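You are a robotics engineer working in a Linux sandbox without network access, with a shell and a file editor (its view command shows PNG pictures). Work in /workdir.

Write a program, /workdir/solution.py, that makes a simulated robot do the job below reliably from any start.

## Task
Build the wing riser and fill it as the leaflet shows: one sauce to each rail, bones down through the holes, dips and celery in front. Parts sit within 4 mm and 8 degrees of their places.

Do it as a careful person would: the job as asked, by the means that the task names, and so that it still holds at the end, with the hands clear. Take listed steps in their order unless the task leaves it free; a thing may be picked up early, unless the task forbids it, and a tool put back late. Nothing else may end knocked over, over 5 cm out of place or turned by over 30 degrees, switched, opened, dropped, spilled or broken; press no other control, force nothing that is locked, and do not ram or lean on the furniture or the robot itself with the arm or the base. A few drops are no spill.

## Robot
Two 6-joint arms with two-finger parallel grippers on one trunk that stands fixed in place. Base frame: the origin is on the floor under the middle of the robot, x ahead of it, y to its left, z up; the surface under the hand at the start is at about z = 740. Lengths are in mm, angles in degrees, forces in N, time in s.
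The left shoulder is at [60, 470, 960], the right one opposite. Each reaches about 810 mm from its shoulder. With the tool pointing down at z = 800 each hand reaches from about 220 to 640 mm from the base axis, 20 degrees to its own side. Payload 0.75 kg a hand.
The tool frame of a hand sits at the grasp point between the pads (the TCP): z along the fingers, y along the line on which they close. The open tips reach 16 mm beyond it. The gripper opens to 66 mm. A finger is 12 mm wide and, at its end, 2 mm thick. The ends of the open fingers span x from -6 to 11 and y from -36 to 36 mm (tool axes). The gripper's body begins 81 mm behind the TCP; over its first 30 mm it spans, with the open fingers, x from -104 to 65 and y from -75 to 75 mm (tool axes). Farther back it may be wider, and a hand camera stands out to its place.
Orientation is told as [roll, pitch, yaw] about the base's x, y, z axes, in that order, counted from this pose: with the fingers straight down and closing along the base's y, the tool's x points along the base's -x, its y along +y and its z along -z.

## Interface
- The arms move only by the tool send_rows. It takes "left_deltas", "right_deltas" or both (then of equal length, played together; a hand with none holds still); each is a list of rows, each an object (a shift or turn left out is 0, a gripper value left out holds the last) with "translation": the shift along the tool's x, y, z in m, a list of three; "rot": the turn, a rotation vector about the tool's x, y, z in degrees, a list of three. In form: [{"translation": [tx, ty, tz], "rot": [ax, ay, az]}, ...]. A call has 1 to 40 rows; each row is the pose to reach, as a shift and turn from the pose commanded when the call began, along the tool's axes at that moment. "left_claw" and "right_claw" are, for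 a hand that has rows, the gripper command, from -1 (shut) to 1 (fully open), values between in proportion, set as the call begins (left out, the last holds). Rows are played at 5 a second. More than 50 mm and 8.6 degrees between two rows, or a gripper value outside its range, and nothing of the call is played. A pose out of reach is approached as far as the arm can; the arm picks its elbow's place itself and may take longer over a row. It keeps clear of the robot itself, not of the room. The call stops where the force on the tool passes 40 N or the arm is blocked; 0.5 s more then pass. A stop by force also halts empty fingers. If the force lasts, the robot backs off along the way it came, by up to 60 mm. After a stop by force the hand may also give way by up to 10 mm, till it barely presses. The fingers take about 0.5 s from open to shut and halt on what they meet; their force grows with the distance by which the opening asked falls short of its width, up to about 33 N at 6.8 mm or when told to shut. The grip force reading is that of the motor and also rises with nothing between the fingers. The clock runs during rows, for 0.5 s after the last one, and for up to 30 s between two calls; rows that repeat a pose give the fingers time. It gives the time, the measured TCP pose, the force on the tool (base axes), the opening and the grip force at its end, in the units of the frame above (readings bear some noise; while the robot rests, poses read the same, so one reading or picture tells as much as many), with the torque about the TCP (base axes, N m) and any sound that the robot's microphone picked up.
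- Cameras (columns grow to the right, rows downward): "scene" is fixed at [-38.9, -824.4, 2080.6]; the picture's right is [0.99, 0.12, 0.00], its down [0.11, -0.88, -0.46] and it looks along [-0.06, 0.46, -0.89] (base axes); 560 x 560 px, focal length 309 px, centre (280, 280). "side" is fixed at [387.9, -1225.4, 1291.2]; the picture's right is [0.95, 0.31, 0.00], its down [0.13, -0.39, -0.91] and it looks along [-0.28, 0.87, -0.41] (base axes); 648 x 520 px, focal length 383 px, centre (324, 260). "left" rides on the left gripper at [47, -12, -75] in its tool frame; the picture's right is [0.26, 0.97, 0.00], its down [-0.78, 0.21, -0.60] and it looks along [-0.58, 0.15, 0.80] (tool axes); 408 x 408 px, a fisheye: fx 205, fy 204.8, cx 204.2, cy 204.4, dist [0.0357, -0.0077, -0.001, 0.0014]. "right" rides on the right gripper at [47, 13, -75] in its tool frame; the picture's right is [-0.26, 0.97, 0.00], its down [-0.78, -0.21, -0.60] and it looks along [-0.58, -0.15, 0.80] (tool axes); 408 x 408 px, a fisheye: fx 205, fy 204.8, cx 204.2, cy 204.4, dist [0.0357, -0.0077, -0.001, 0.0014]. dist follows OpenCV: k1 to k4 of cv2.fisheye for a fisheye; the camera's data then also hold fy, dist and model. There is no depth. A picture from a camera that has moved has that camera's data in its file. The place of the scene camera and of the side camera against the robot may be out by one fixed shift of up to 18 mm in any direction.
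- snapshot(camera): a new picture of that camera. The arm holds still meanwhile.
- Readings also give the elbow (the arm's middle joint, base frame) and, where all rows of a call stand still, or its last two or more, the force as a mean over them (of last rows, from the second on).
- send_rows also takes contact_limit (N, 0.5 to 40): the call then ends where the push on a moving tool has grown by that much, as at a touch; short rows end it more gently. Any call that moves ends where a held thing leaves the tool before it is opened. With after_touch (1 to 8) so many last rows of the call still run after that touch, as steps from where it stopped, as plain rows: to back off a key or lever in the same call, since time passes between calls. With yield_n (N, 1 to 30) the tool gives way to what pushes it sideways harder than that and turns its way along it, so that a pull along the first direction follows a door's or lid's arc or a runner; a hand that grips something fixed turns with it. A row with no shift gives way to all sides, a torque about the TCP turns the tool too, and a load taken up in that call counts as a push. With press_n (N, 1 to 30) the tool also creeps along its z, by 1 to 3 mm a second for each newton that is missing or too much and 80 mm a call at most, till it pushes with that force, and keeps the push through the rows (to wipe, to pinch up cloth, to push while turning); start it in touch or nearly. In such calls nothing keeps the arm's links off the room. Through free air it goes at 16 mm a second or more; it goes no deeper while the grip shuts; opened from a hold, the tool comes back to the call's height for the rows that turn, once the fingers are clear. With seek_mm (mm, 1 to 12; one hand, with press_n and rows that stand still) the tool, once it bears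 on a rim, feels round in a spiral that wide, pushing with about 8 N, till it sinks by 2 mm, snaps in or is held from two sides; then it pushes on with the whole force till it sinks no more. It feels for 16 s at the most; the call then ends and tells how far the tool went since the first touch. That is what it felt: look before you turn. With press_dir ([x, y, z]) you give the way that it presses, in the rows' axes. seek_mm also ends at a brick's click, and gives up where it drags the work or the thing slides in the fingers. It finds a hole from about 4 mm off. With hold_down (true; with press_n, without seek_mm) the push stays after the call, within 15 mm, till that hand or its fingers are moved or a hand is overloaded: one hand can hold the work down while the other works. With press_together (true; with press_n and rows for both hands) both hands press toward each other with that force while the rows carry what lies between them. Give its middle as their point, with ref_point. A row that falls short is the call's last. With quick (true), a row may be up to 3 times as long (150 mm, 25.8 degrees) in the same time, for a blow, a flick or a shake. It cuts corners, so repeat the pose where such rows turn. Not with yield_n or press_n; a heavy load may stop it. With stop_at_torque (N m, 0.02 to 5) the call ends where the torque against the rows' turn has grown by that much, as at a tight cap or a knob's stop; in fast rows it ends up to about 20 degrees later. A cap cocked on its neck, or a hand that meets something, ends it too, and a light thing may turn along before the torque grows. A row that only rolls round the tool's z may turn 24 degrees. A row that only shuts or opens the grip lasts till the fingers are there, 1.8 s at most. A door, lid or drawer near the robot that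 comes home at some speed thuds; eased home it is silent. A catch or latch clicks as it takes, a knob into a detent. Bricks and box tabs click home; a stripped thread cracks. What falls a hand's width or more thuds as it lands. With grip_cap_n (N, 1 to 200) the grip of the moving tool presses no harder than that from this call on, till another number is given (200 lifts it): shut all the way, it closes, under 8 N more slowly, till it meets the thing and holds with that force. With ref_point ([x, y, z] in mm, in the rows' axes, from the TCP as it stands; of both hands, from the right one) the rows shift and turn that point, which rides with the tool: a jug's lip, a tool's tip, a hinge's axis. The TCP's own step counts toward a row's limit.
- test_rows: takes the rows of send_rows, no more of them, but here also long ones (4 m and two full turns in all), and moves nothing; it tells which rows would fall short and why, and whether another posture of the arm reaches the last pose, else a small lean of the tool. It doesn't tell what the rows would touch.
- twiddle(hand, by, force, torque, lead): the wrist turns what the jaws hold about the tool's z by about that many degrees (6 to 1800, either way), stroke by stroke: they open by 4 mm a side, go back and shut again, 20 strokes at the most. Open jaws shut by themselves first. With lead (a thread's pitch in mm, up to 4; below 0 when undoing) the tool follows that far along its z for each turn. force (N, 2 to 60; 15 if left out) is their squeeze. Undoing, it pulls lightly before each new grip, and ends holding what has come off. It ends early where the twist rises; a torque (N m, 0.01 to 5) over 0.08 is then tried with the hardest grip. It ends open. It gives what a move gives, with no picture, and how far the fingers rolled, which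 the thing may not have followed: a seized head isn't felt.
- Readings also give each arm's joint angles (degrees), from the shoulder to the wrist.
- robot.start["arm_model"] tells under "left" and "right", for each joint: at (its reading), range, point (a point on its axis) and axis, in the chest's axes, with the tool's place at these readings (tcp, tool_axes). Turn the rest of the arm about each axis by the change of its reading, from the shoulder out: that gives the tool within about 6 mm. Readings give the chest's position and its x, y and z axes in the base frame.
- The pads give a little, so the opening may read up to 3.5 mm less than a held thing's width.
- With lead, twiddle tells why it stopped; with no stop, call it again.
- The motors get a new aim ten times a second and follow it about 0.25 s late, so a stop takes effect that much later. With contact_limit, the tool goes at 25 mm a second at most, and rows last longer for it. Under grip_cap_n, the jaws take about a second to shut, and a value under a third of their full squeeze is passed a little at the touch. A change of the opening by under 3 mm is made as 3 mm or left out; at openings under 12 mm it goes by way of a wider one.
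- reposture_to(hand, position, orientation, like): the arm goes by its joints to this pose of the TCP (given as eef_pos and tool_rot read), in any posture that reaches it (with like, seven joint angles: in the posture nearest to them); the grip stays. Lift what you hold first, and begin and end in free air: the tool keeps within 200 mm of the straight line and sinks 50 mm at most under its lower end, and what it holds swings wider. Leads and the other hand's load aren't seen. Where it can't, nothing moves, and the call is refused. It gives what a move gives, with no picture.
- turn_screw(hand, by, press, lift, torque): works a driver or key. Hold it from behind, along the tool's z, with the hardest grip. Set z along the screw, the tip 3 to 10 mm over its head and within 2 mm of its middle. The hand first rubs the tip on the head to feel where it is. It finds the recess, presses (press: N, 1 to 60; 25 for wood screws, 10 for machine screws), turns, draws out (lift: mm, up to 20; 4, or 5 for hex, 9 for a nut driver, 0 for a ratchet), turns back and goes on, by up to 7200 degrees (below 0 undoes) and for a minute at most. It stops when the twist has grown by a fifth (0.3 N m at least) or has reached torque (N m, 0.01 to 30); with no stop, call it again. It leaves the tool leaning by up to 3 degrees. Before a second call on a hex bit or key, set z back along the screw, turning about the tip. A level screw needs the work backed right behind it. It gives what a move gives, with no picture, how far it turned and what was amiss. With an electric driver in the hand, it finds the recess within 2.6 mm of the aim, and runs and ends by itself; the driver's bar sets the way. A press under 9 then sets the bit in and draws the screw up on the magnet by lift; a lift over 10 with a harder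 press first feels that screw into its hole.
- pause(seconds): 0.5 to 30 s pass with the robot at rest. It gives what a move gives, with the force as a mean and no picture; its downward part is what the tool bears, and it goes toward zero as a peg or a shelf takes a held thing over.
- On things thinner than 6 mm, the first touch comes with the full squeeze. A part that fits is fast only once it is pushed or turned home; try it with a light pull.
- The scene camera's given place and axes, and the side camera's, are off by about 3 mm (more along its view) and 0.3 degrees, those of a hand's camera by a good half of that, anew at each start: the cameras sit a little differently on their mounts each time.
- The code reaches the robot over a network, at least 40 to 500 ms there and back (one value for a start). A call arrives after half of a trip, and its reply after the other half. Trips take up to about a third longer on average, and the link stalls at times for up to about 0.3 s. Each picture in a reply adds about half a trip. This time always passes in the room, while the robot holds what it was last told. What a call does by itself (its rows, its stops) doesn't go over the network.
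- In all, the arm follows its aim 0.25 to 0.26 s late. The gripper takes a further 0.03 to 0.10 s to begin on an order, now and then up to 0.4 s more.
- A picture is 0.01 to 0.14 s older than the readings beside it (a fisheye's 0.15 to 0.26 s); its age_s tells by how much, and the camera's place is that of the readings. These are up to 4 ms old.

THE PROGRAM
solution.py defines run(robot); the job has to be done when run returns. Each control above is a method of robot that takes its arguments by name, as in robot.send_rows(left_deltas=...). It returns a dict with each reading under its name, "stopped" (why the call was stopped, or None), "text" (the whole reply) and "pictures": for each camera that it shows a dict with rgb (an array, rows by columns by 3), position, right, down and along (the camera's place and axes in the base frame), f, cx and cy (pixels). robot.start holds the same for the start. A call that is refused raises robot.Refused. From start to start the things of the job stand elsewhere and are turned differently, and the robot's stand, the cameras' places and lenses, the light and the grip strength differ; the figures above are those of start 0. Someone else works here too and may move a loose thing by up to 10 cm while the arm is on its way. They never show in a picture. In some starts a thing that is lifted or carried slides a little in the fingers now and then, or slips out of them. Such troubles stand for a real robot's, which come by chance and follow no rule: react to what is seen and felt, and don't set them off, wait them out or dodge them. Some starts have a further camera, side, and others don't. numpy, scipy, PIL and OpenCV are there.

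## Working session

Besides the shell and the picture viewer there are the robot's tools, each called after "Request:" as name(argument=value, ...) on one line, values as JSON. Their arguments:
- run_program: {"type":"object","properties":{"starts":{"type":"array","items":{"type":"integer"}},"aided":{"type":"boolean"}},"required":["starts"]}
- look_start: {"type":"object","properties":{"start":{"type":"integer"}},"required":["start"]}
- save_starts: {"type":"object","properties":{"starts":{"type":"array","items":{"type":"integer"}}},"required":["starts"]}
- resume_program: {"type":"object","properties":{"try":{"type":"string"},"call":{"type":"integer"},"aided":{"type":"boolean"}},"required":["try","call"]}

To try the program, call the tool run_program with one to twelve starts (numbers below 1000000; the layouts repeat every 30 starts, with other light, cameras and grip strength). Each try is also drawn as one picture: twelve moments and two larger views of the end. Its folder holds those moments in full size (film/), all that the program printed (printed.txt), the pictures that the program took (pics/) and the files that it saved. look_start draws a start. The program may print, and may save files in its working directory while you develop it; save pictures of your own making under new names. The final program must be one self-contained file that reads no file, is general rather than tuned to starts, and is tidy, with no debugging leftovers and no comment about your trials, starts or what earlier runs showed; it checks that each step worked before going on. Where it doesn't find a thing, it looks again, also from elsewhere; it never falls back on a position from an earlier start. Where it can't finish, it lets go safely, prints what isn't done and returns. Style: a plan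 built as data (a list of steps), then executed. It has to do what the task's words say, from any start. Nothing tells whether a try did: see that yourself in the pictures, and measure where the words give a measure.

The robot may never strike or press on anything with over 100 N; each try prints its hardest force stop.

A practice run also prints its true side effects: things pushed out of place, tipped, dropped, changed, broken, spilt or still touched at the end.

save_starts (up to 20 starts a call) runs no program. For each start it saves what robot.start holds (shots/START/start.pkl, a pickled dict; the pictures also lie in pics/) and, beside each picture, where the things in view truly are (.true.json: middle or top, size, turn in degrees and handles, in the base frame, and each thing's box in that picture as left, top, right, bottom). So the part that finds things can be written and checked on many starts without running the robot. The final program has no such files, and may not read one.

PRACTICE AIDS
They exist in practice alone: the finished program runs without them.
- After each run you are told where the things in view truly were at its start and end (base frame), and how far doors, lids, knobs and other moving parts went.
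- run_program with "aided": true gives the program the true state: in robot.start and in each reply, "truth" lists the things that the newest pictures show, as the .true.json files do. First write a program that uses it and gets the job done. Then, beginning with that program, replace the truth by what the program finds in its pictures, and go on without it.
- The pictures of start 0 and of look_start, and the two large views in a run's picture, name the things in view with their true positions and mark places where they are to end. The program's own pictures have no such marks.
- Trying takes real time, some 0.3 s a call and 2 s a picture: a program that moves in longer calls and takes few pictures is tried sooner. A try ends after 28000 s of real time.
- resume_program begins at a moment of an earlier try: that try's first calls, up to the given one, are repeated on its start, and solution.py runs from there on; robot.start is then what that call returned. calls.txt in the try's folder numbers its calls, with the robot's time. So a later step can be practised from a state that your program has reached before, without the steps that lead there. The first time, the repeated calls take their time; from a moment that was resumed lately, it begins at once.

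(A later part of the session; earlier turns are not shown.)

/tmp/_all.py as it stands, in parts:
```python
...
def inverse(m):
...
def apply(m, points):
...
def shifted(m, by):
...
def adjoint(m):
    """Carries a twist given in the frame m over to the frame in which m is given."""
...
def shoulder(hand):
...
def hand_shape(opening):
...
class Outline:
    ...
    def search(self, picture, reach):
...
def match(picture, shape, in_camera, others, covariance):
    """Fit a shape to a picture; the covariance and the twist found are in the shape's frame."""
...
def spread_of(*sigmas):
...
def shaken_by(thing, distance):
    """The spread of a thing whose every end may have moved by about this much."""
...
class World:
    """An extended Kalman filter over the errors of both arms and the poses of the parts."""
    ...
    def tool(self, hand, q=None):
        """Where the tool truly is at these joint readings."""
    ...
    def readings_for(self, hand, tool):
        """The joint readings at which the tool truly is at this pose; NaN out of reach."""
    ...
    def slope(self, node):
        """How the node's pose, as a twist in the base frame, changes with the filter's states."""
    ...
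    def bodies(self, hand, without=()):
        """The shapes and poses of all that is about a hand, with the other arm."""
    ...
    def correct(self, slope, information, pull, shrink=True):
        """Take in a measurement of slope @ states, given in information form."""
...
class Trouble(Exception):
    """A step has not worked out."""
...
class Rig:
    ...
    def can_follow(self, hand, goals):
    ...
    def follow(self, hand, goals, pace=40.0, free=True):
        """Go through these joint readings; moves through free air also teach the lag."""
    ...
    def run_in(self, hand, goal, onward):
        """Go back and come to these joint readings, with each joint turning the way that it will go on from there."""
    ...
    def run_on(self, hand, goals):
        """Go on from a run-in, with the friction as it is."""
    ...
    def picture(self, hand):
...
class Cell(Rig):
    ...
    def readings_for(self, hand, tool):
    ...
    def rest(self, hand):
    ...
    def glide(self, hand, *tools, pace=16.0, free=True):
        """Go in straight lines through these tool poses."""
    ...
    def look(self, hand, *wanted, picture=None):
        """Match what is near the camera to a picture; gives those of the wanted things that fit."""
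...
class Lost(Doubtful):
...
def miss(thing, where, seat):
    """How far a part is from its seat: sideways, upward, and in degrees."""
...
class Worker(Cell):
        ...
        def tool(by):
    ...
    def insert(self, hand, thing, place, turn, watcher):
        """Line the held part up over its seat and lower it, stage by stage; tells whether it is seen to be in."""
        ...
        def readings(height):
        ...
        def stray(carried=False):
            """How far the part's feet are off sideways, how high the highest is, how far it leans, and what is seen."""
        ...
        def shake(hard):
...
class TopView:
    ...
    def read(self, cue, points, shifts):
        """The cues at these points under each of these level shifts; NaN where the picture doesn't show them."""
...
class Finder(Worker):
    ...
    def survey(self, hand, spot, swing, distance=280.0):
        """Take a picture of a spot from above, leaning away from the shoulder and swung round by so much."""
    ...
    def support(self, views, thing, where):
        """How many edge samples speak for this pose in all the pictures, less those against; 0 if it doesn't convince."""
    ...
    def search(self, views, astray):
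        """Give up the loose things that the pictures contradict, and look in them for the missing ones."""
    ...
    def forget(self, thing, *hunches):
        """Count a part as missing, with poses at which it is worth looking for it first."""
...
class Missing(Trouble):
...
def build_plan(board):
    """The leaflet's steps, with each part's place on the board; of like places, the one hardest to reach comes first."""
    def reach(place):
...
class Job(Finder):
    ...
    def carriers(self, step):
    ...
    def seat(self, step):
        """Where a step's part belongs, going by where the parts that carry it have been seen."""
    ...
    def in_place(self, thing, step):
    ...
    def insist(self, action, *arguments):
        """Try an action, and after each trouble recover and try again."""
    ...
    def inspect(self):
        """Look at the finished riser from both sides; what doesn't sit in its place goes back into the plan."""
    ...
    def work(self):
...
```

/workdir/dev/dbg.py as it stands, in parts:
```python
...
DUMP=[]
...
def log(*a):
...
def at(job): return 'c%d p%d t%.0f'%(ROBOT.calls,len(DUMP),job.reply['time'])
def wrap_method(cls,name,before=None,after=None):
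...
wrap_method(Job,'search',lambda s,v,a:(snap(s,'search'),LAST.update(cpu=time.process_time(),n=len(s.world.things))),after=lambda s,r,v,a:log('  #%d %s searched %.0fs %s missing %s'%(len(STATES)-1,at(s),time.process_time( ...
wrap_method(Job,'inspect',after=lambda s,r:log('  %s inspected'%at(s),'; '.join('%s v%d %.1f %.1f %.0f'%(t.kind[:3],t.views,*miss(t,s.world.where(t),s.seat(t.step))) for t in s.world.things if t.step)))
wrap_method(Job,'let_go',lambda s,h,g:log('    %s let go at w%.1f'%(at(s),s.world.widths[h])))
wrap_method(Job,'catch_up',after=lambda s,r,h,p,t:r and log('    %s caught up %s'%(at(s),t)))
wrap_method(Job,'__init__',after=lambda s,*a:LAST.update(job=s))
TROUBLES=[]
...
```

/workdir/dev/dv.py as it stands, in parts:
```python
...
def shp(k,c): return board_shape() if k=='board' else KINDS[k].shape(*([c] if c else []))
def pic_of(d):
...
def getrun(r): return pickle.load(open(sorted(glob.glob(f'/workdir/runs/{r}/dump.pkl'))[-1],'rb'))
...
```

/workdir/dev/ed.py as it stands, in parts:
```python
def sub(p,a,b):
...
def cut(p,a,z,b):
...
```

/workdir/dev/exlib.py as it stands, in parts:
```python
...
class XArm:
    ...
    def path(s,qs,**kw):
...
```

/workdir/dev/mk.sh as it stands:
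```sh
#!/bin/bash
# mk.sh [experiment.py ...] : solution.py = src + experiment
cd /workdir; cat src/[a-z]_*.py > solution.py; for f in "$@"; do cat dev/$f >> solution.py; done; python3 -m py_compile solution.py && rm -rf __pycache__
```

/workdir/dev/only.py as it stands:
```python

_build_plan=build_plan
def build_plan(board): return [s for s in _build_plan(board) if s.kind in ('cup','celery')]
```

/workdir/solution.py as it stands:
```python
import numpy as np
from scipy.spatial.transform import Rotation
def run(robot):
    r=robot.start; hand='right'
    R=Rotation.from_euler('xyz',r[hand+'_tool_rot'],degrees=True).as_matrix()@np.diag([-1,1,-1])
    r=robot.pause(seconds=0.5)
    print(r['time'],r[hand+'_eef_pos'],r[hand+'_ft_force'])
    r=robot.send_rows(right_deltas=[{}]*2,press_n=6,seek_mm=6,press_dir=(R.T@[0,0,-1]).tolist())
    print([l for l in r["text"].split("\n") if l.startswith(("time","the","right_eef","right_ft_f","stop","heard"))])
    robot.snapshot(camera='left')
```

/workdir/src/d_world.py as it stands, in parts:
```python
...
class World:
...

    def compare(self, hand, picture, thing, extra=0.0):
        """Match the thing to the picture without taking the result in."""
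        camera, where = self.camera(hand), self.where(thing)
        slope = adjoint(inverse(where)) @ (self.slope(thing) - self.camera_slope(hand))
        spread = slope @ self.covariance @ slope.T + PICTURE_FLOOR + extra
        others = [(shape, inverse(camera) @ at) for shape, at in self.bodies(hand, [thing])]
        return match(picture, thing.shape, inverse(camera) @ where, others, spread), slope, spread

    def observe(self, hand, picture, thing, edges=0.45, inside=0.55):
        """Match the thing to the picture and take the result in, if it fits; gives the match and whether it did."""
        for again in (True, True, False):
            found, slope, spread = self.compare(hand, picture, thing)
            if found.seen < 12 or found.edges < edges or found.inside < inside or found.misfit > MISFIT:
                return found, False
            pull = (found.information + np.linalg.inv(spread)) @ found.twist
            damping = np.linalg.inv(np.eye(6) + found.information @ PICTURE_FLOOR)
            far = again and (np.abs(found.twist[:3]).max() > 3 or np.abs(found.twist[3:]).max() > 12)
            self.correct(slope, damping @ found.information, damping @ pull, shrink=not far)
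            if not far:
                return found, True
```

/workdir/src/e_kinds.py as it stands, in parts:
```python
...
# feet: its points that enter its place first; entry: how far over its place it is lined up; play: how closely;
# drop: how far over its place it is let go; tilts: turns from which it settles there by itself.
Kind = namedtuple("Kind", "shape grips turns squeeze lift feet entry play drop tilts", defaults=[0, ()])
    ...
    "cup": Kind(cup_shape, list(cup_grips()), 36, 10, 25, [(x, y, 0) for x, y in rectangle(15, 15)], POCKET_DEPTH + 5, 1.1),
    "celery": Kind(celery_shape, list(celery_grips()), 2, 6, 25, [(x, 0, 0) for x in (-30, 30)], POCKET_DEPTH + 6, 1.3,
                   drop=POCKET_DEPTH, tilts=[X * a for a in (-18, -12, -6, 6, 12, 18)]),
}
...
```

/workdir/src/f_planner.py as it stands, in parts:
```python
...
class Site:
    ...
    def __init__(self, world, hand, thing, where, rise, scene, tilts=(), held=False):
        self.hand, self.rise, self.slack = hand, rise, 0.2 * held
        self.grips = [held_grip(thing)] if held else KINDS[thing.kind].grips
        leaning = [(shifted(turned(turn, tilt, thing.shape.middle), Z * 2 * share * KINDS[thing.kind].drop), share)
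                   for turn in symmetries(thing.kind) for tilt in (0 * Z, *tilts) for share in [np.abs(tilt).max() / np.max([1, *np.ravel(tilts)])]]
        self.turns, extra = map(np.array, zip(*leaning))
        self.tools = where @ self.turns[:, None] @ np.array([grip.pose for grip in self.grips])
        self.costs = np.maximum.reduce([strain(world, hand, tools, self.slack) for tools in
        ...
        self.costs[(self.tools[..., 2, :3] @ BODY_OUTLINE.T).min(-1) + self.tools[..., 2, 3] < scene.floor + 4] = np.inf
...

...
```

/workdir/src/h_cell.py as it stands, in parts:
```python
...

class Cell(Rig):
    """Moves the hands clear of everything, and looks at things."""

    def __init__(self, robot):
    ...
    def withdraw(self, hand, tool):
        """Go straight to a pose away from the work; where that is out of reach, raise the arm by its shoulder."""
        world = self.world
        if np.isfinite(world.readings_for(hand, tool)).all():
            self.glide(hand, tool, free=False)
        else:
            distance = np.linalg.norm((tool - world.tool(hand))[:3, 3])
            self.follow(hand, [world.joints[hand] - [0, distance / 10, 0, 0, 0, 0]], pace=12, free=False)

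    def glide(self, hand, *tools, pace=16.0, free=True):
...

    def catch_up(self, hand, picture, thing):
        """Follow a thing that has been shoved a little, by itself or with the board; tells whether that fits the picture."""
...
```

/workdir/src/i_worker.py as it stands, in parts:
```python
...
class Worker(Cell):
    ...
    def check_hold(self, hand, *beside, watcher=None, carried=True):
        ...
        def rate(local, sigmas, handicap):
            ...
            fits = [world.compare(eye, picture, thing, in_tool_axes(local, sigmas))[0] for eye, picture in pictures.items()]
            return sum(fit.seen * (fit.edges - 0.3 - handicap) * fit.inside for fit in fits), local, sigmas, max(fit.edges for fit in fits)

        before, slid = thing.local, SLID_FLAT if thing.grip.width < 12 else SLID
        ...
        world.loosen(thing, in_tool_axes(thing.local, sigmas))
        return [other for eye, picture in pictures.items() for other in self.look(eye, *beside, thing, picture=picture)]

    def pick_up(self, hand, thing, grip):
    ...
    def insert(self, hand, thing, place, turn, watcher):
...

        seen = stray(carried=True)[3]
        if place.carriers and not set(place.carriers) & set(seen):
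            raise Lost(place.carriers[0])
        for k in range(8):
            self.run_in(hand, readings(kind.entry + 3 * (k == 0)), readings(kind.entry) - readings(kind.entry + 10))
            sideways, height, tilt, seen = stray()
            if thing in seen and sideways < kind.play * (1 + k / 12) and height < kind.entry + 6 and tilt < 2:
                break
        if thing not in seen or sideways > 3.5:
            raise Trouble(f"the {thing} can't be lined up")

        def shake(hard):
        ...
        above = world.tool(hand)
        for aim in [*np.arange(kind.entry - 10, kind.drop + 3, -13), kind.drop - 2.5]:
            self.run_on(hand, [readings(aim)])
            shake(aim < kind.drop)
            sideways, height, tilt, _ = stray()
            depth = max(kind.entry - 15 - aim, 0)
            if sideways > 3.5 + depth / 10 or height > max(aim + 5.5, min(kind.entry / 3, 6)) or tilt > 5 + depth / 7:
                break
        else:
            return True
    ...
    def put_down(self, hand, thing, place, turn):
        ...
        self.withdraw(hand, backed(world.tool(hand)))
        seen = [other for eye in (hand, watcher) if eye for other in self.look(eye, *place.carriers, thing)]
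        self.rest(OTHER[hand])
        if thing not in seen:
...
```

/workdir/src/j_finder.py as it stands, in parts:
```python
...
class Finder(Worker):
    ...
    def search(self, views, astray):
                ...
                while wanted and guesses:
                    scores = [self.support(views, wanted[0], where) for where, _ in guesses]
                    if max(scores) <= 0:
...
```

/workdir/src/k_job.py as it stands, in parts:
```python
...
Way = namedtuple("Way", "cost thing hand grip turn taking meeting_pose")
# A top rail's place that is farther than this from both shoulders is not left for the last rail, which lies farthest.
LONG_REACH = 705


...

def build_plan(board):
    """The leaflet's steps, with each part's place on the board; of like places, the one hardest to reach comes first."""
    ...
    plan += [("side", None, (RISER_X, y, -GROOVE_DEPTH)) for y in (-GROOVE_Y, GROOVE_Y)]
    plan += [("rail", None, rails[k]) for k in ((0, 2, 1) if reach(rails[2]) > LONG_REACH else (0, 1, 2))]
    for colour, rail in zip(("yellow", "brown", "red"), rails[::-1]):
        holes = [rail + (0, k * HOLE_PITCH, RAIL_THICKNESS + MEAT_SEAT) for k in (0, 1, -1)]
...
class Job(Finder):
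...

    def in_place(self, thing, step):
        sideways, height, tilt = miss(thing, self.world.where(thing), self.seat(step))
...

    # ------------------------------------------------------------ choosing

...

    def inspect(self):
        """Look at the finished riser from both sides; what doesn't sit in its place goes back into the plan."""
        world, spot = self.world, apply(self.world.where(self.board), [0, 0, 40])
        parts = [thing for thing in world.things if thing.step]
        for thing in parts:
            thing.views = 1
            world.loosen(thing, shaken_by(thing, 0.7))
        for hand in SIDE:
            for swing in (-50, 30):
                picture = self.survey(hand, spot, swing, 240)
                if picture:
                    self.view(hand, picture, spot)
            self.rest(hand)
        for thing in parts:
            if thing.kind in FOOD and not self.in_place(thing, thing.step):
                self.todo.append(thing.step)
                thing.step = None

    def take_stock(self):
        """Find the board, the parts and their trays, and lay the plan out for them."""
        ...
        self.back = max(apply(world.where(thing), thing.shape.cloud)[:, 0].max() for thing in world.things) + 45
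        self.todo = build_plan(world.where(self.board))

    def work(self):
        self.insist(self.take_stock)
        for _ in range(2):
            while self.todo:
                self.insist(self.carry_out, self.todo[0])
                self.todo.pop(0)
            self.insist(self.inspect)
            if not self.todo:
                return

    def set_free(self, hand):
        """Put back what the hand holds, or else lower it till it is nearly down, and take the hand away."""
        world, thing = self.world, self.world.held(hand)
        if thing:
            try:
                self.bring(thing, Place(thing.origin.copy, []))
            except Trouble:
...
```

View /tmp/v.png

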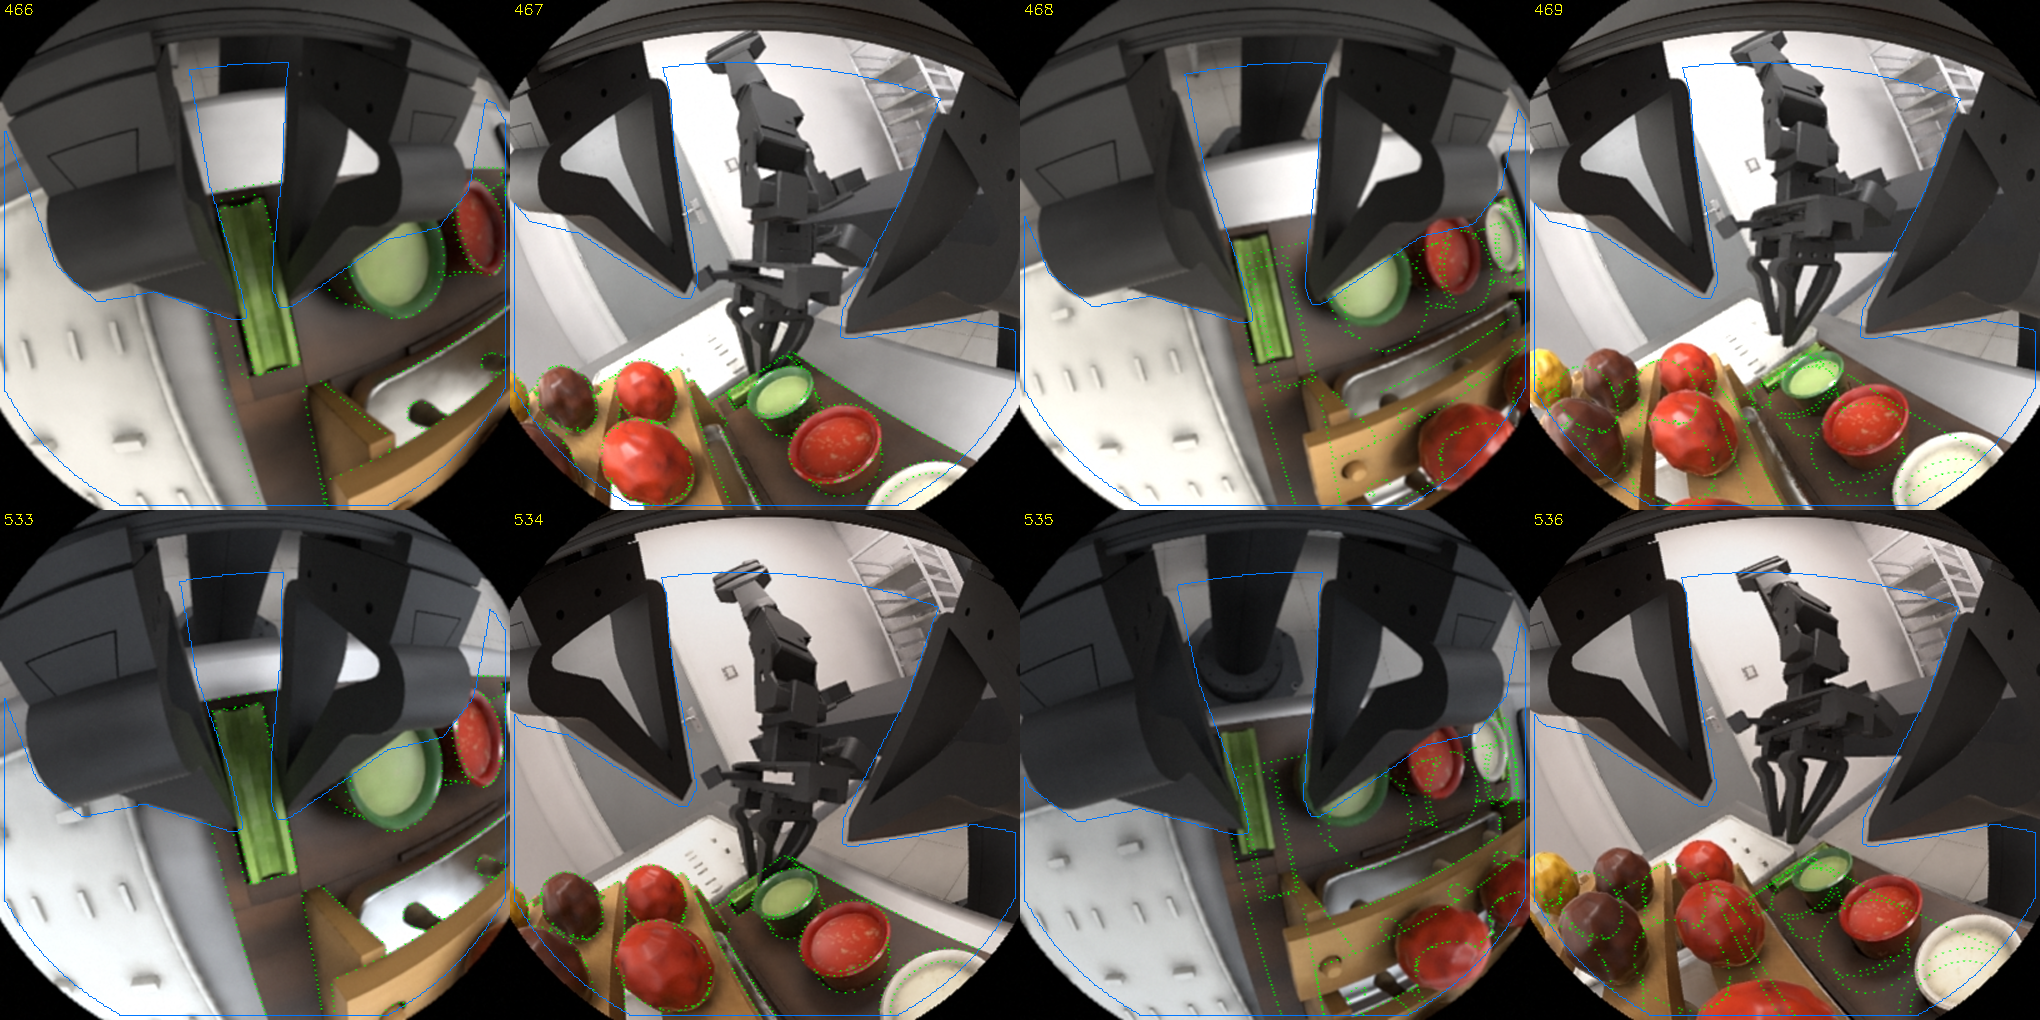

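```bash
cd /workdir; grep -n "STEP 18" -A24 runs/022_start101/log.txt | cut -c1-260 | head -34; echo; grep -n "inspected" -A22 runs/022_start91/log.txt | cut -c1-140 | head -30
```

```text
225:#50 c1039 p398 t1366 cpu172 STEP 18 celery None
226-  c1039 p398 t1366 pick r cost 4.3 lean 36 at [25.1 -0.  16.7] w18.0
227-    c1052 p401 t1387 took w17.4 f6.2 local [-0.  -0.1  0.  -0.  -0.   0.3]
228-  #51 c1054 p402 t1388 over cost 3.0 at [-26.3   0.   15.6]
229-    c1069 p406 t1412 took w17.1 f6.3 local [ 0.   0.4  0.   1.5 -0.   0.1]
230-    c1069 p406 t1412 let go at w17.2
231-  #52 c1075 p408 t1420 put l cost 0.9 tilt 0
232-    c1087 p412 t1445 over w off [-3.1 -0.6 13.8] rot [ 1.   3.6 -0.9] w17.4 F[-1.  2.  2.]
233-    c1090 p414 t1448 caught up board
234-    c1090 p414 t1448 over w off [ 0.4 -0.  10.7] rot [ 0.6 -0.1 -0.5] w17.4 F[0. 2. 3.]
235-    c1093 p416 t1450 DOWN w off [ 0.7 -1.9  6.1] rot [ 0.3 -0.9 -0.3] w17.2 F[-2.  3.  8.]
236-  TEXT 1095 send_rows left hand out of reach, approached as far as the arm can: row 3 (row 3: the arm would meet the robot's body; short by 17.0 mm and 0.0 degrees)
237-  #53 c1096 p416 t1453 TROUBLE the left arm was stopped: it fell short
238-  TEXT 1098 send_rows left hand out of reach, approached as far as the arm can: row 2 (row 2: the arm would meet the robot's body; short by 13.0 mm and 0.0 degrees)
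239-  #54 c1099 p416 t1456 TROUBLE the left arm was stopped: it fell short
240-  TEXT 1101 send_rows left hand out of reach, approached as far as the arm can: row 2 (row 2: the arm would meet the robot's body; short by 12.0 mm and 0.0 degrees)
241-  #55 c1102 p416 t1459 TROUBLE the left arm was stopped: it fell short
242-  TEXT 1104 send_rows left hand out of reach, approached as far as the arm can: row 2 (row 2: the arm would meet the robot's body; short by 13.0 mm and 0.0 degrees)
243-  #56 c1105 p416 t1462 TROUBLE the left arm was stopped: it fell short
244-  TEXT 1107 send_rows left hand out of reach, approached as far as the arm can: row 2 (row 2: the arm would meet the robot's body; short by 13.0 mm and 0.0 degrees)
245-  #57 c1108 p416 t1465 TROUBLE the left arm was stopped: it fell short
246:#58 c1108 p416 t1465 cpu184 STEP 18 celery None
247-#59 c1108 p416 t1465 cpu184 STEP 19 celery None
248-  c1108 p416 t1465 pick r cost 2.8 lean 28 at [-14.6   0.   17.6] w18.0
249-    c1122 p419 t1489 took w17.5 f3.5 local [-0.  -0.2  0.  -0.8 -0.   0.1]
250-  #60 c1124 p420 t1490 put r cost 0.1 tilt 0
251-    c1135 p424 t1509 over w off [ 0.6  1.5 15.4] rot [-0.2 -0.4  0.5] w17.5 F[-2. -2.  1.]
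252-    c1138 p426 t1512 over w off [-0.3 -1.2  9. ] rot [-0.2  1.   0.3] w17.5 F[-2. -4.  1.]
253-    c1141 p428 t1514 caught up board
254-    c1141 p428 t1514 DOWN w off [ 3.6 -0.1  2.9] rot [0.3 0.  0.1] w17.5 F[-2. -2.  2.]
255-    c1147 p432 t1519 over w off [-0.1  0.1 13.5] rot [-0.1 -0.6 -0. ] w17.5 F[ 0. -0.  2.]
256-    c1150 p434 t1521 caught up board
257-    c1150 p434 t1521 DOWN w off [ 0.2 -1.5  3.9] rot [-0.5 -0.8  0.3] w17.5 F[-2. -3.  5.]
258-    c1157 p436 t1531 free off [-0.3 -1.8  1. ] rot [-0.9  0.   0.4] w27.6 F[ 2.  1. -1.]

242:  c1123 p427 t1640 inspected pan v3 0.8 1.8 2; rai v3 0.4 0.3 0; rai v3 1.1 1.0 1; rai v3 0.9 1.0 1; sid v3 0.5 -0.0 1; sid v3 0.7 -0.1 
243-#56 c1123 p427 t1640 cpu190 STEP 19 lollipop yellow
244-  c1123 p427 t1640 pick l cost 0.0 lean 55 at [4.8 0.8 3.5] w34.6
245-    c1136 p430 t1661 took w33.5 f4.4 local [-0.  -0.1  0.  -0.7  0.  -0.5]
246-  #57 c1138 p431 t1663 put l cost 0.0 tilt 0
247-    c1145 p433 t1675 caught up rail
248-    c1148 p435 t1679 over w off [-0.1  1.5 50.5] rot [-3.6 -0.2 -0.7] w33.5 F[ 1. -0.  1.]
249-    c1151 p437 t1683 over w off [-1.3  1.6 44.9] rot [-1.5 -1.8  0.6] w33.5 F[-2.  4.  0.]
250-    c1154 p439 t1688 over w off [ 0.3 -1.6 48.4] rot [-0.8 -0.5  0.1] w33.5 F[-0.  0.  1.]
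251-    c1157 p441 t1690 DOWN w off [-0.7 -2.9 39.1] rot [-0.2 -1.2 -0.1] w33.5 F[ 1. -1.  2.]
252-    c1160 p443 t1693 DOWN w off [ 0.3 -2.  26.7] rot [ 0.2 -0.6  0.3] w33.5 F[0. 1. 2.]
253-    c1163 p445 t1696 DOWN w off [-0.3 -1.5 14.3] rot [ 4.5 -7.5 -0.8] w33.5 F[ 1. -1.  1.]
254-    c1169 p449 t1703 over w off [ 2.3  1.7 54.5] rot [0.5 0.7 0.6] w33.5 F[ 0. -1.  1.]
255-    c1172 p451 t1707 over w off [ 0.3 -1.4 47.1] rot [ 0.9 -4.6  0.2] w33.5 F[1. 1. 1.]
256-    c1175 p453 t1711 over w off [ 1.   0.3 50.2] rot [-0.   1.1  1. ] w33.5 F[-0. -1.  1.]
257-    c1178 p455 t1716 over w off [ 0.2 -0.9 47.3] rot [-0.   1.   0.6] w33.5 F[ 0. -0.  0.]
258-    c1181 p457 t1720 over w off [-0.9  0.7 48.4] rot [ 0.1 -0.5  0.3] w33.5 F[ 0. -1.  1.]
259-    c1184 p459 t1723 DOWN w off [-0.5 -0.5 42.1] rot [-0.4 -1.2 -0.4] w33.5 F[-1.  1.  4.]
260-    c1187 p461 t1726 hold seen 1 of 2
261-    c1187 p461 t1726 DOWN w off [-4.6 -4.8 40.5] rot [1.8 7.2 2.1] w33.4 F[-1.  2.  5.]
262-    c1190 p463 t1729 hold seen 1 of 2
263-    c1193 p465 t1732 over w off [-1.9 -1.  52.8] rot [-7.5  2.2  0.3] w33.0 F[0. 0. 1.]
264-    c1196 p467 t1737 over w off [-0.3 -0.5 47.7] rot [-0.2 -0.4 -0.1] w33.0 F[-1. -1.  2.]
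--
296:  c1367 p527 t2001 inspected pan v3 1.0 1.6 2; rai v3 0.3 0.5 1; rai v3 1.1 0.8 1; rai v3 1.1 0.5 1; sid v3 0.5 -0.3 1; sid v3 1.2 -0.3 
```

```bash
cd /workdir; cat > /tmp/st2.py <<'E'
import re,glob,sys,numpy as np
def vec(s): return np.array(s.split(),float)
good=[];bad=[]
for r in sys.argv[1:]:
  for f in sorted(glob.glob(f'/workdir/runs/{r}*/log.txt')):
    k=None; seq=[]; ov=None
    def close(ok):
        global seq
        if seq: (good if ok else bad).append((f.split('/')[-2],st,ov,seq))
        seq=[]
    for l in open(f):
        m=re.search(r'STEP (\d+) (\w+)',l)
        if m: close(False); k=m.group(2); st=m.group(1)
        if k!='lollipop': continue
        if 'TROUBLE' in l: close(False)
        m=re.search(r'(over|DOWN|FELT|free)( w)? off \[(.*?)\] rot \[(.*?)\] w[\d.]+ F\[(.*?)\]',l)
        if m:
            e=(vec(m.group(3)),vec(m.group(4)),vec(m.group(5)))
            if m.group(1)=='over': close(False); ov=e
            elif m.group(1)=='DOWN': seq.append(e)
            else: close(True)
for k,aim in enumerate((38.6,25.6,12.6,-2.5)):
    h=np.array([s[k][0][2] for _,_,_,s in good if len(s)==4]); F=np.array([s[k][2][2]-o[2][2] for _,_,o,s in good if len(s)==4]); sd=np.array([np.hypot(*s[k][0][:2]) for _,_,_,s in good if len(s)==4])
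    print(k,len(h),'height-aim',np.percentile(h-aim,[0,5,50,90,97,100]).round(1),'dF',np.percentile(F,[0,5,50,90,97,100]),'side',np.percentile(sd,[50,90,97,100]).round(1))
for n,st,o,s in bad: print(n,st,'over',o[0],' | '.join('%s %s dF%.0f'%(e[0],e[1][:2].round(),e[2][2]-o[2][2]) for e in s))
E
python3 /tmp/st2.py 021 022 | cut -c1-220
```

```text
0 127 height-aim [-7.2 -3.1 -0.1  2.1  3.   4.1] dF [-3. -1.  0.  1.  1.  2.] side [0.9 1.7 2.3 3.6]
1 127 height-aim [-6.7 -3.9 -0.2  1.9  2.8  5.1] dF [-3.   -1.7   0.    1.    1.22  2.  ] side [1.2 2.3 3.1 4. ]
2 127 height-aim [-6.5 -3.8 -0.3  1.7  3.   5. ] dF [-2. -1.  0.  1.  2.  2.] side [1.5 2.5 3.4 6.2]
3 127 height-aim [1.  1.5 2.3 3.9 4.4 6.3] dF [-1.   0.   2.   3.4  4.   5. ] side [0.9 2.6 3.6 5.2]
021_start64 18 over [ 0.2 -0.9 48.7] [-0.   0.4 39.4] [-0. -1.] dF0 | [ 3.5  0.8 32.2] [4. 0.] dF0
021_start65 6 over [-0.1  0.7 47.8] [-0.2  0.4 44.8] [ 0. -1.] dF3
021_start83 10 over [ 0.8 -0.6 49.1] [ 0.8 -1.  39.8] [0. 0.] dF1 | [ 0.2 -1.1 25.9] [-0.  0.] dF-1 | [-0.5 -1.7  9.8] [-0.  1.] dF1 | [-0.8 -1.1  1.4] [-6. -6.] dF3
022_start102 8 over [ 1.3  0.1 47.8] [ 0.5  0.2 41.9] [-0. -3.] dF1 | [ 0.4 -0.1 23.3] [ 0. -4.] dF-1
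022_start102 8 over [ 0.7  0.7 47.9] [-1.2  0.4 37.8] [ 0. -1.] dF0 | [-0.3 -0.9 26.4] [-0.  0.] dF0 | [-0.1  4.7 17.6] [ 2. 11.] dF0
022_start112 12 over [-0.5 -0.4 52.9] [ 1.4 -2.2 44.2] [-0. -0.] dF3
022_start112 12 over [ 0.2  0.1 48.5] [ 4.  -0.2 44.5] [0. 0.] dF2
022_start112 15 over [ 0.4  1.2 52.8] [-0.6  1.4 33.3] [ 0. -1.] dF0 | [ 0.2 -0.4 24.1] [-1. -2.] dF0 | [-0.7 -3.4  7.4] [-0.  4.] dF0
022_start112 17 over [ 0.7  0.4 52.2] [ 1.2  0.4 44. ] [0. 0.] dF3 | [ 5.1 -5.9 41. ] [1. 2.] dF5
022_start112 17 over [ 0.2 -0.2 51.4] [ 0.9  0.1 43.7] [0. 1.] dF1 | [ 4.2 -2.7 42.6] [1. 3.] dF4
022_start112 17 over [-0.   0.3 47.1] [ 2.6 -0.9 43.7] [-0.  2.] dF3 | [ 6.5 -4.6 28.9] [-3.  9.] dF2
022_start112 17 over [-0.1  0.4 47.9] [-122.3 -404.1  -64.2] [-115.    2.] dF-5
022_start113 7 over [ 0.5 -0.9 50. ] [ 0.4 -0.5 39. ] [ 0. -0.] dF0 | [ 0.5  0.3 26.2] [ 0. -0.] dF1 | [ 0.1  0.3 11.7] [0. 1.] dF0 | [-0.6 -0.1 -1.2] [  1. -11.] dF2
022_start115 11 over [ 0.1  1.6 51.9] [-0.6  2.2 38. ] [1. 0.] dF1 | [-3.5  2.1 21.1] [-0.  0.] dF-1
022_start115 19 over [ 0.8  0.1 48.3] [ 3.7 -0.6 44. ] [-0.  2.] dF3
022_start115 19 over [ 0.1 -1.  53.5] [ 1.  -0.3 45. ] [ 0. -0.] dF3
022_start115 19 over [-1.2 -1.2 45.6] [-113.3 -427.3  -69.6] [-69.  58.] dF-3
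022_start91 6 over [-0.1 -0.6 54.3] [-0.2  1.3 38. ] [ 0. -0.] dF-1 | [-0.6  0.8 22.6] [-0.  1.] dF-1 | [-0.6  0.9  8.3] [-0.  0.] dF0 | [-0.4  0.4 -0.6] [-0. -8.] dF3
022_start91 19 over [ 0.3 -1.6 48.4] [-0.7 -2.9 39.1] [-0. -1.] dF1 | [ 0.3 -2.  26.7] [ 0. -1.] dF1 | [-0.3 -1.5 14.3] [ 4. -8.] dF0
022_start91 19 over [-0.9  0.7 48.4] [-0.5 -0.5 42.1] [-0. -1.] dF3 | [-4.6 -4.8 40.5] [2. 7.] dF4
022_start91 19 over [-0.3 -0.5 47.7] [ 0.8 -0.4 44.1] [-0. -1.] dF3
022_start91 19 over [-0.3  0.8 47.9] [-2.9 -2.4 43. ] [0. 0.] dF1
```

```bash
cd /workdir; cat dev/ed.py; cp -r src /tmp/src_pre25; cat > /tmp/e1.py <<'E'
import sys; sys.path.insert(0,'/workdir/dev')
from ed import *
# 1 rail order
sub('k_job','''# A top rail's place that is farther than this from both shoulders is not left for the last rail, which lies farthest.
LONG_REACH = 705
''','''# A rail that lies beyond FAR_AHEAD can't be brought to a top step that is farther than LONG_REACH from both shoulders.
FAR_AHEAD, LONG_REACH = 660, 705
''')
sub('k_job','def build_plan(board):','def build_plan(board, last_rail_x=0.0):')
sub('k_job','''    plan += [("rail", None, rails[k]) for k in ((0, 2, 1) if reach(rails[2]) > LONG_REACH else (0, 1, 2))]
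''','''    top_first = last_rail_x > FAR_AHEAD and reach(rails[2]) > LONG_REACH
    plan += [("rail", None, rails[k]) for k in ((0, 2, 1) if top_first else (0, 1, 2))]
''')
sub('k_job','''        self.todo = build_plan(world.where(self.board))
''','''        rails = [world.where(thing)[0, 3] for thing in world.things if thing.kind == "rail"]
        self.todo = build_plan(world.where(self.board), max(rails, default=0))
''')
# 2 celery lies level
sub('d_world','''    def compare(self, hand, picture, thing, extra=0.0):''','''    def level(self, thing):
        """Take in that a thing is not rolled about its x, which the outline of a stick hardly tells."""
        where = self.where(thing)
        roll = np.arctan2(where[2, 1], where[2, 2]) / RAD
        self.correct((adjoint(inverse(where)) @ self.slope(thing))[:1], np.array([[4.0]]), np.array([-4 * roll]))

    def compare(self, hand, picture, thing, extra=0.0):''')
sub('d_world','''            if not far:
                return found, True
''','''            if thing.kind == "celery" and thing.parent not in SIDE:
                self.level(thing)
            if not far:
                return found, True
''')
# 3 celery is let go above its pocket
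sub('e_kinds','''[(x, 0, 0) for x in (-30, 30)], POCKET_DEPTH + 6, 1.3,
                   drop=POCKET_DEPTH,''','''[(x, 0, 0) for x in (-30, 30)], POCKET_DEPTH + 4, 1.2,
                   drop=POCKET_DEPTH + 4,''')
sub('e_kinds','''# drop: how far over its place it is let go; tilts''','''# drop: how far over its place it is let go, where the fingers would catch; tilts''')
sub('f_planner','Z * 2 * share * KINDS[thing.kind].drop)','Z * share * KINDS[thing.kind].drop / 2)')
# 4 veto
sub('h_cell','''    def catch_up(self, hand, picture, thing):''','''    def witness(self, pictures, thing, *beside):
        """Look with several cameras; the thing counts as seen only if none shows something else in its place."""
        seen = [other for eye, picture in pictures.items() for other in self.look(eye, *beside, thing, picture=picture)]
        if seen.count(thing) < len(pictures) and any(denies(self.world.compare(*view, thing)[0]) for view in pictures.items()):
            return [other for other in seen if other is not thing]
        return seen

    def catch_up(self, hand, picture, thing):''')
sub('h_cell','''

class Cell(Rig):''','''

def denies(fit):
    return fit.seen > 25 and fit.edges < 0.4 and fit.inside < 0.5


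class Cell(Rig):''')
sub('i_worker','''            return sum(fit.seen * (fit.edges - 0.3 - handicap) * fit.inside for fit in fits), local, sigmas, max(fit.edges for fit in fits)
''','''            score = sum(fit.seen * (fit.edges - 0.3 - handicap) * fit.inside for fit in fits)
            return score, local, sigmas, min((fit.edges for fit in fits if fit.seen > 20), default=max(fit.edges for fit in fits))
''')
sub('i_worker','''        return [other for eye, picture in pictures.items() for other in self.look(eye, *beside, thing, picture=picture)]
''','''        return self.witness(pictures, thing, *beside)
''')
sub('i_worker','''        seen = [other for eye in (hand, watcher) if eye for other in self.look(eye, *place.carriers, thing)]
''','''        seen = self.witness({eye: self.picture(eye) for eye in (hand, watcher) if eye}, thing, *place.carriers)
''')
# 5 insert
sub('i_worker','''        seen = stray(carried=True)[3]
        if place.carriers and not set(place.carriers) & set(seen):
            raise Lost(place.carriers[0])
        for k in range(8):
            self.run_in(hand, readings(kind.entry + 3 * (k == 0)), readings(kind.entry) - readings(kind.entry + 10))
            sideways, height, tilt, seen = stray()
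            if thing in seen and sideways < kind.play * (1 + k / 12) and height < kind.entry + 6 and tilt < 2:
                break
        if thing not in seen or sideways > 3.5:
            raise Trouble(f"the {thing} can't be lined up")
''','''        sideways, height, tilt, seen = stray(carried=True)
        if place.carriers and not set(place.carriers) & set(seen):
            raise Lost(place.carriers[0])
        for k in range(8):
            if tilt > 18:
                raise Trouble(f"the {thing} has swung in the fingers")
            self.run_in(hand, readings(kind.entry + 3 * (k == 0)), readings(kind.entry) - readings(kind.entry + 10))
            sideways, height, tilt, seen = stray()
            level = -2.5 < height - kind.drop < 3.5 if kind.drop else height < kind.entry + 6
            if thing in seen and sideways < kind.play * (1 + k / 12) and level and tilt < 2:
                break
        if thing not in seen or sideways > 3.5:
            raise Trouble(f"the {thing} can't be lined up")
        if kind.drop:
            return level and sideways < 2.2
''')
sub('i_worker','''        for aim in [*np.arange(kind.entry - 10, kind.drop + 3, -13), kind.drop - 2.5]:
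            self.run_on(hand, [readings(aim)])
            shake(aim < kind.drop)
            sideways, height, tilt, _ = stray()
            depth = max(kind.entry - 15 - aim, 0)
            if sideways > 3.5 + depth / 10 or height > max(aim + 5.5, min(kind.entry / 3, 6)) or tilt > 5 + depth / 7:
                break
''','''        for aim in [*np.arange(kind.entry - 10, 3, -13), -2.5]:
            self.run_on(hand, [readings(aim)])
            shake(aim < 0)
            sideways, height, tilt, _ = stray()
            depth = max(kind.entry - 15 - aim, 0)
            highest = max(aim + (3.3 + depth / 6 if thing.kind in FOOD else 5.5), min(kind.entry / 3, 6))
            if sideways > 3.5 + depth / 10 or height > highest or tilt > 5 + depth / 7:
                break
''')
# 6 withdraw
sub('h_cell','''        """Go straight to a pose away from the work; where that is out of reach, raise the arm by its shoulder."""
        world = self.world
        if np.isfinite(world.readings_for(hand, tool)).all():
            self.glide(hand, tool, free=False)
        else:
            distance = np.linalg.norm((tool - world.tool(hand))[:3, 3])
            self.follow(hand, [world.joints[hand] - [0, distance / 10, 0, 0, 0, 0]], pace=12, free=False)
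''','''        """Go straight to a pose away from the work; where the arm can't, go as far straight up, or raise it by its shoulder."""
        world, now = self.world, self.world.tool(hand)
        distance = np.linalg.norm((tool - now)[:3, 3])
        for goal in (tool, shifted(now, Z * distance)):
            q = world.readings_for(hand, goal)
            if np.isfinite(q).all() and self.can_follow(hand, [q - self.lag(hand, q, np.sign(q - world.joints[hand]))]):
                return self.glide(hand, goal, free=False)
        self.follow(hand, [world.joints[hand] - [0, distance / 10, 0, 0, 0, 0]], pace=12, free=False)
''')
# 8 astray
sub('j_finder','''                    scores = [self.support(views, wanted[0], where) for where, _ in guesses]''','''                    scores = [self.support(views, wanted[0], where) * (0.85 if sigmas is ASTRAY else 1) for where, sigmas in guesses]''')
E
python3 /tmp/e1.py; grep -n "build_plan" dev/*.py | cut -c1-120
```

```text
def sub(p,a,b):
    p='/workdir/'+(p if '/' in p else 'src/'+p+'.py'*(not p.endswith('.py'))); s=open(p).read(); assert s.count(a)>=1,(p,a); open(p,'w').write(s.replace(a,b))
def cut(p,a,z,b):
    "replace from a up to (not including) z; z None = end"
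    p='/workdir/'+(p if '/' in p else 'src/'+p+'.py'*(not p.endswith('.py'))); s=open(p).read(); i=s.index(a); j=len(s) if z is None else s.index(z,i+1); open(p,'w').write(s[:i]+b+s[j:])
dev/ex7.py:16:        job.todo=build_plan(W.where(job.board))[:NSTEPS]
dev/only.py:2:_build_plan=build_plan
dev/only.py:3:def build_plan(board): return [s for s in _build_plan(board) if s.kind in ('cup','celery')]
dev/t12.py:7:    job.back=45+max(apply(W.where(t),t.shape.cloud)[:,0].max() for t in W.things); job.front=min(apply(W.wh
```

```bash
cd /workdir; cat > /tmp/e2.py <<'E'
import sys; sys.path.insert(0,'/workdir/dev')
from ed import *
cut('k_job','    def in_place(self, thing, step):','    # ------------------------------------------------------------ choosing','''    def in_place(self, thing, step, slack=1.0):
        """Whether a part sits in a step's place; meat may lean in its hole."""
        limits = (6.5, 3.5, 25) if thing.kind == "lollipop" else (4, 3.5, 7)
        return thing.parent not in SIDE and np.all(np.abs(miss(thing, self.world.where(thing), self.seat(step))) < slack * np.array(limits))

''')
cut('k_job','    def inspect(self):','    def take_stock','''    def inspect(self):
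        """Look at the finished riser from both sides; gives the parts that the pictures don't show in their places."""
        world, spot = self.world, apply(self.world.where(self.board), [0, 0, 40])
        parts = [thing for thing in world.things if thing.step]
        votes = dict.fromkeys([self.board, *parts], 0)
        for hand in SIDE:
            for picture in filter(None, (self.survey(hand, spot, swing, 240) for swing in (-50, 30))):
                self.look(hand, self.board, picture=picture)
                for thing in votes:
                    fit = world.compare(hand, picture, thing, shaken_by(thing, 1))[0]
                    votes[thing] += (fit.seen > 15) * (1 if fit.edges > 0.45 and fit.inside > 0.5 else -1)
                if votes[self.board] < 0:
                    raise Lost(self.board)
            self.rest(hand)
        return [thing for thing in parts if votes[thing] < 0 or not self.in_place(thing, thing.step, slack=2)]

''')
cut('k_job','    def work(self):','    def set_free','''    def work(self):
        """Carry out the plan; food that the last look doesn't find in its place is looked for and put there once more."""
        self.insist(self.take_stock)
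        for last_round in (False, True):
            while self.todo:
                self.insist(self.carry_out, self.todo[0])
                self.todo.pop(0)
            amiss = self.insist(self.inspect)
            self.todo = [thing.step for thing in amiss]
            if last_round or not amiss or any(thing.kind not in FOOD for thing in amiss):
                return
            for thing in amiss:
                self.forget(thing, self.seat(thing.step))
            self.insist(self.find_again, amiss[0])

''')
sub('dev/only.py','def build_plan(board): return [s for s in _build_plan(board) if','def build_plan(*a): return [s for s in _build_plan(*a) if')
sub('dev/dbg.py',"""log('  %s inspected'%at(s),""","""log('  %s inspected'%at(s),[str(t) for t in r],""")
sub('dev/dbg.py',"""wrap_method(Job,'__init__'""","""_compare=World.compare
def compare(self,hand,picture,thing,extra=0.0):
    r=_compare(self,hand,picture,thing,extra)
    if sys._getframe(1).f_code.co_name=='inspect': DUMP[picture.idx].setdefault('votes',[]).append((str(thing),*r[0][2:]))
    return r
World.compare=compare
wrap_method(Job,'__init__'""")
E
python3 /tmp/e2.py; sed -n 7p dev/t12.py | cut -c1-400; dev/mk.sh dbg.py; cat > /tmp/insp.py <<'E'
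import sys; sys.path.insert(0,'/workdir/dev')
from dv import *
import re
for run in sys.argv[1:]:
    L=open(f'/workdir/runs/{run}/log.txt').read(); m=re.search(r'p(\d+) t\d+ inspected',L)
    if not m: continue
    p=int(m.group(1)); D=getrun(run); out={}
    for i in range(p-4,p):
        d=D[i]; pic=pic_of(d); bodies=[(shp(k,c),M) for k,c,M in d['things']]+[(hand_shape(round(d['other'][0])),d['other'][1])]
        for j,(k,c,M) in enumerate(d['things']):
            sh=bodies[j][0]; s=1.2
            f=match(pic,sh,M,bodies[:j]+bodies[j+1:],spread_of(*[s/sh.radius/RAD]*3,s,s,s))
            out.setdefault((j,k,c),[]).append((f.seen,f.edges,f.inside))
    print(run,' '.join('%s:%s'%(k[:3],''.join('.' if s<=15 else '+' if e>.45 and n>.5 else '-' for s,e,n in v)) for (j,k,c),v in out.items()))
E
python3 /tmp/insp.py 022_start91 022_start94 022_start101 022_start108 021_start61 021_start64 021_start65 021_start83
```

```text
    job.back=45+max(apply(W.where(t),t.shape.cloud)[:,0].max() for t in W.things); job.front=min(apply(W.where(t),t.shape.cloud)[:,0].min() for t in W.things); job.todo=build_plan(W.where(job.board)); return job
022_start91 boa:++++ pan:++++ rai:++++ rai:++++ rai:++++ sid:.+++ sid:.-.. cup:++++ cup:++++ cup:++++ lol:++++ lol:++.+ lol:++++ lol:++++ lol:++++ lol:++++ lol:++++ lol:++++ lol:++++ cel:++++ cel:++++
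022_start94 boa:++++ pan:++.. rai:++++ rai:++++ rai:++++ sid:+... sid:...+ cup:++++ cup:++++ lol:++++ lol:+.++ lol:++++ lol:++++ lol:++++ lol:++++ lol:++++ lol:++++ lol:++++ cel:++.. cel:+++. cup:++++
022_start101 boa:++++ pan:++++ rai:++++ rai:++++ rai:++++ sid:.... sid:.+.+ cup:++++ cup:++.. cup:++++ lol:++.+ lol:++++ lol:+.++ lol:++++ lol:++++ lol:++++ lol:++++ lol:++++ lol:++++ cel:++.+ cel:++.+
022_start108 boa:++++ pan:++++ rai:++++ rai:++++ rai:++++ sid:.-.+ sid:+.+. cup:++++ cup:++++ cup:++++ lol:++.. lol:.+++ lol:++++ lol:++++ lol:++++ lol:++++ lol:++++ cel:.+++ cel:.+++ lol:++++ lol:++++
021_start61 boa:++++ pan:++++ rai:++++ rai:++++ sid:-+.. sid:+.++ cup:++++ cup:++++ cup:++++ lol:++++ lol:++.+ lol:++++ lol:++++ lol:++++ lol:++++ lol:++++ lol:++++ lol:++++ cel:++++ cel:.++. rai:++++
021_start64 boa:++++ pan:++.. rai:++++ rai:++++ rai:++++ sid:...+ sid:+... cup:++++ cup:++++ lol:++++ lol:.+++ lol:+.++ lol:++++ lol:++++ lol:++++ lol:++++ lol:++++ lol:++++ cel:+++. cel:..+. cup:++++
021_start65 boa:++++ pan:++++ rai:++++ rai:++++ rai:++++ sid:..++ sid:.+.+ cup:++++ cup:++++ cup:++++ lol:.+++ lol:+++. lol:++++ lol:++++ lol:++++ lol:++++ lol:++++ lol:++++ lol:++++ cel:++.+ cel:++++
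```

```bash
cd /workdir; cat > /tmp/e3.py <<'E'
import sys; sys.path.insert(0,'/workdir/dev')
from ed import *
sub('k_job','''        parts = [thing for thing in world.things if thing.step]
        votes''','''        parts = [thing for thing in world.things if thing.step and thing.kind != "side"]
        votes''')
sub('k_job','''gives the parts that the pictures don't show in their places."""''','''gives the parts that the pictures don't show in their places.

        The sides are hidden by now, and the rails speak for them.
        """''')
sub('dev/t12.py','job.todo=build_plan(W.where(job.board));','job.todo=build_plan(W.where(job.board),max(W.where(t)[0,3] for t in W.things if t.kind=="rail"));')
E
python3 /tmp/e3.py; dev/mk.sh dbg.py
```

```text
(no output)
```

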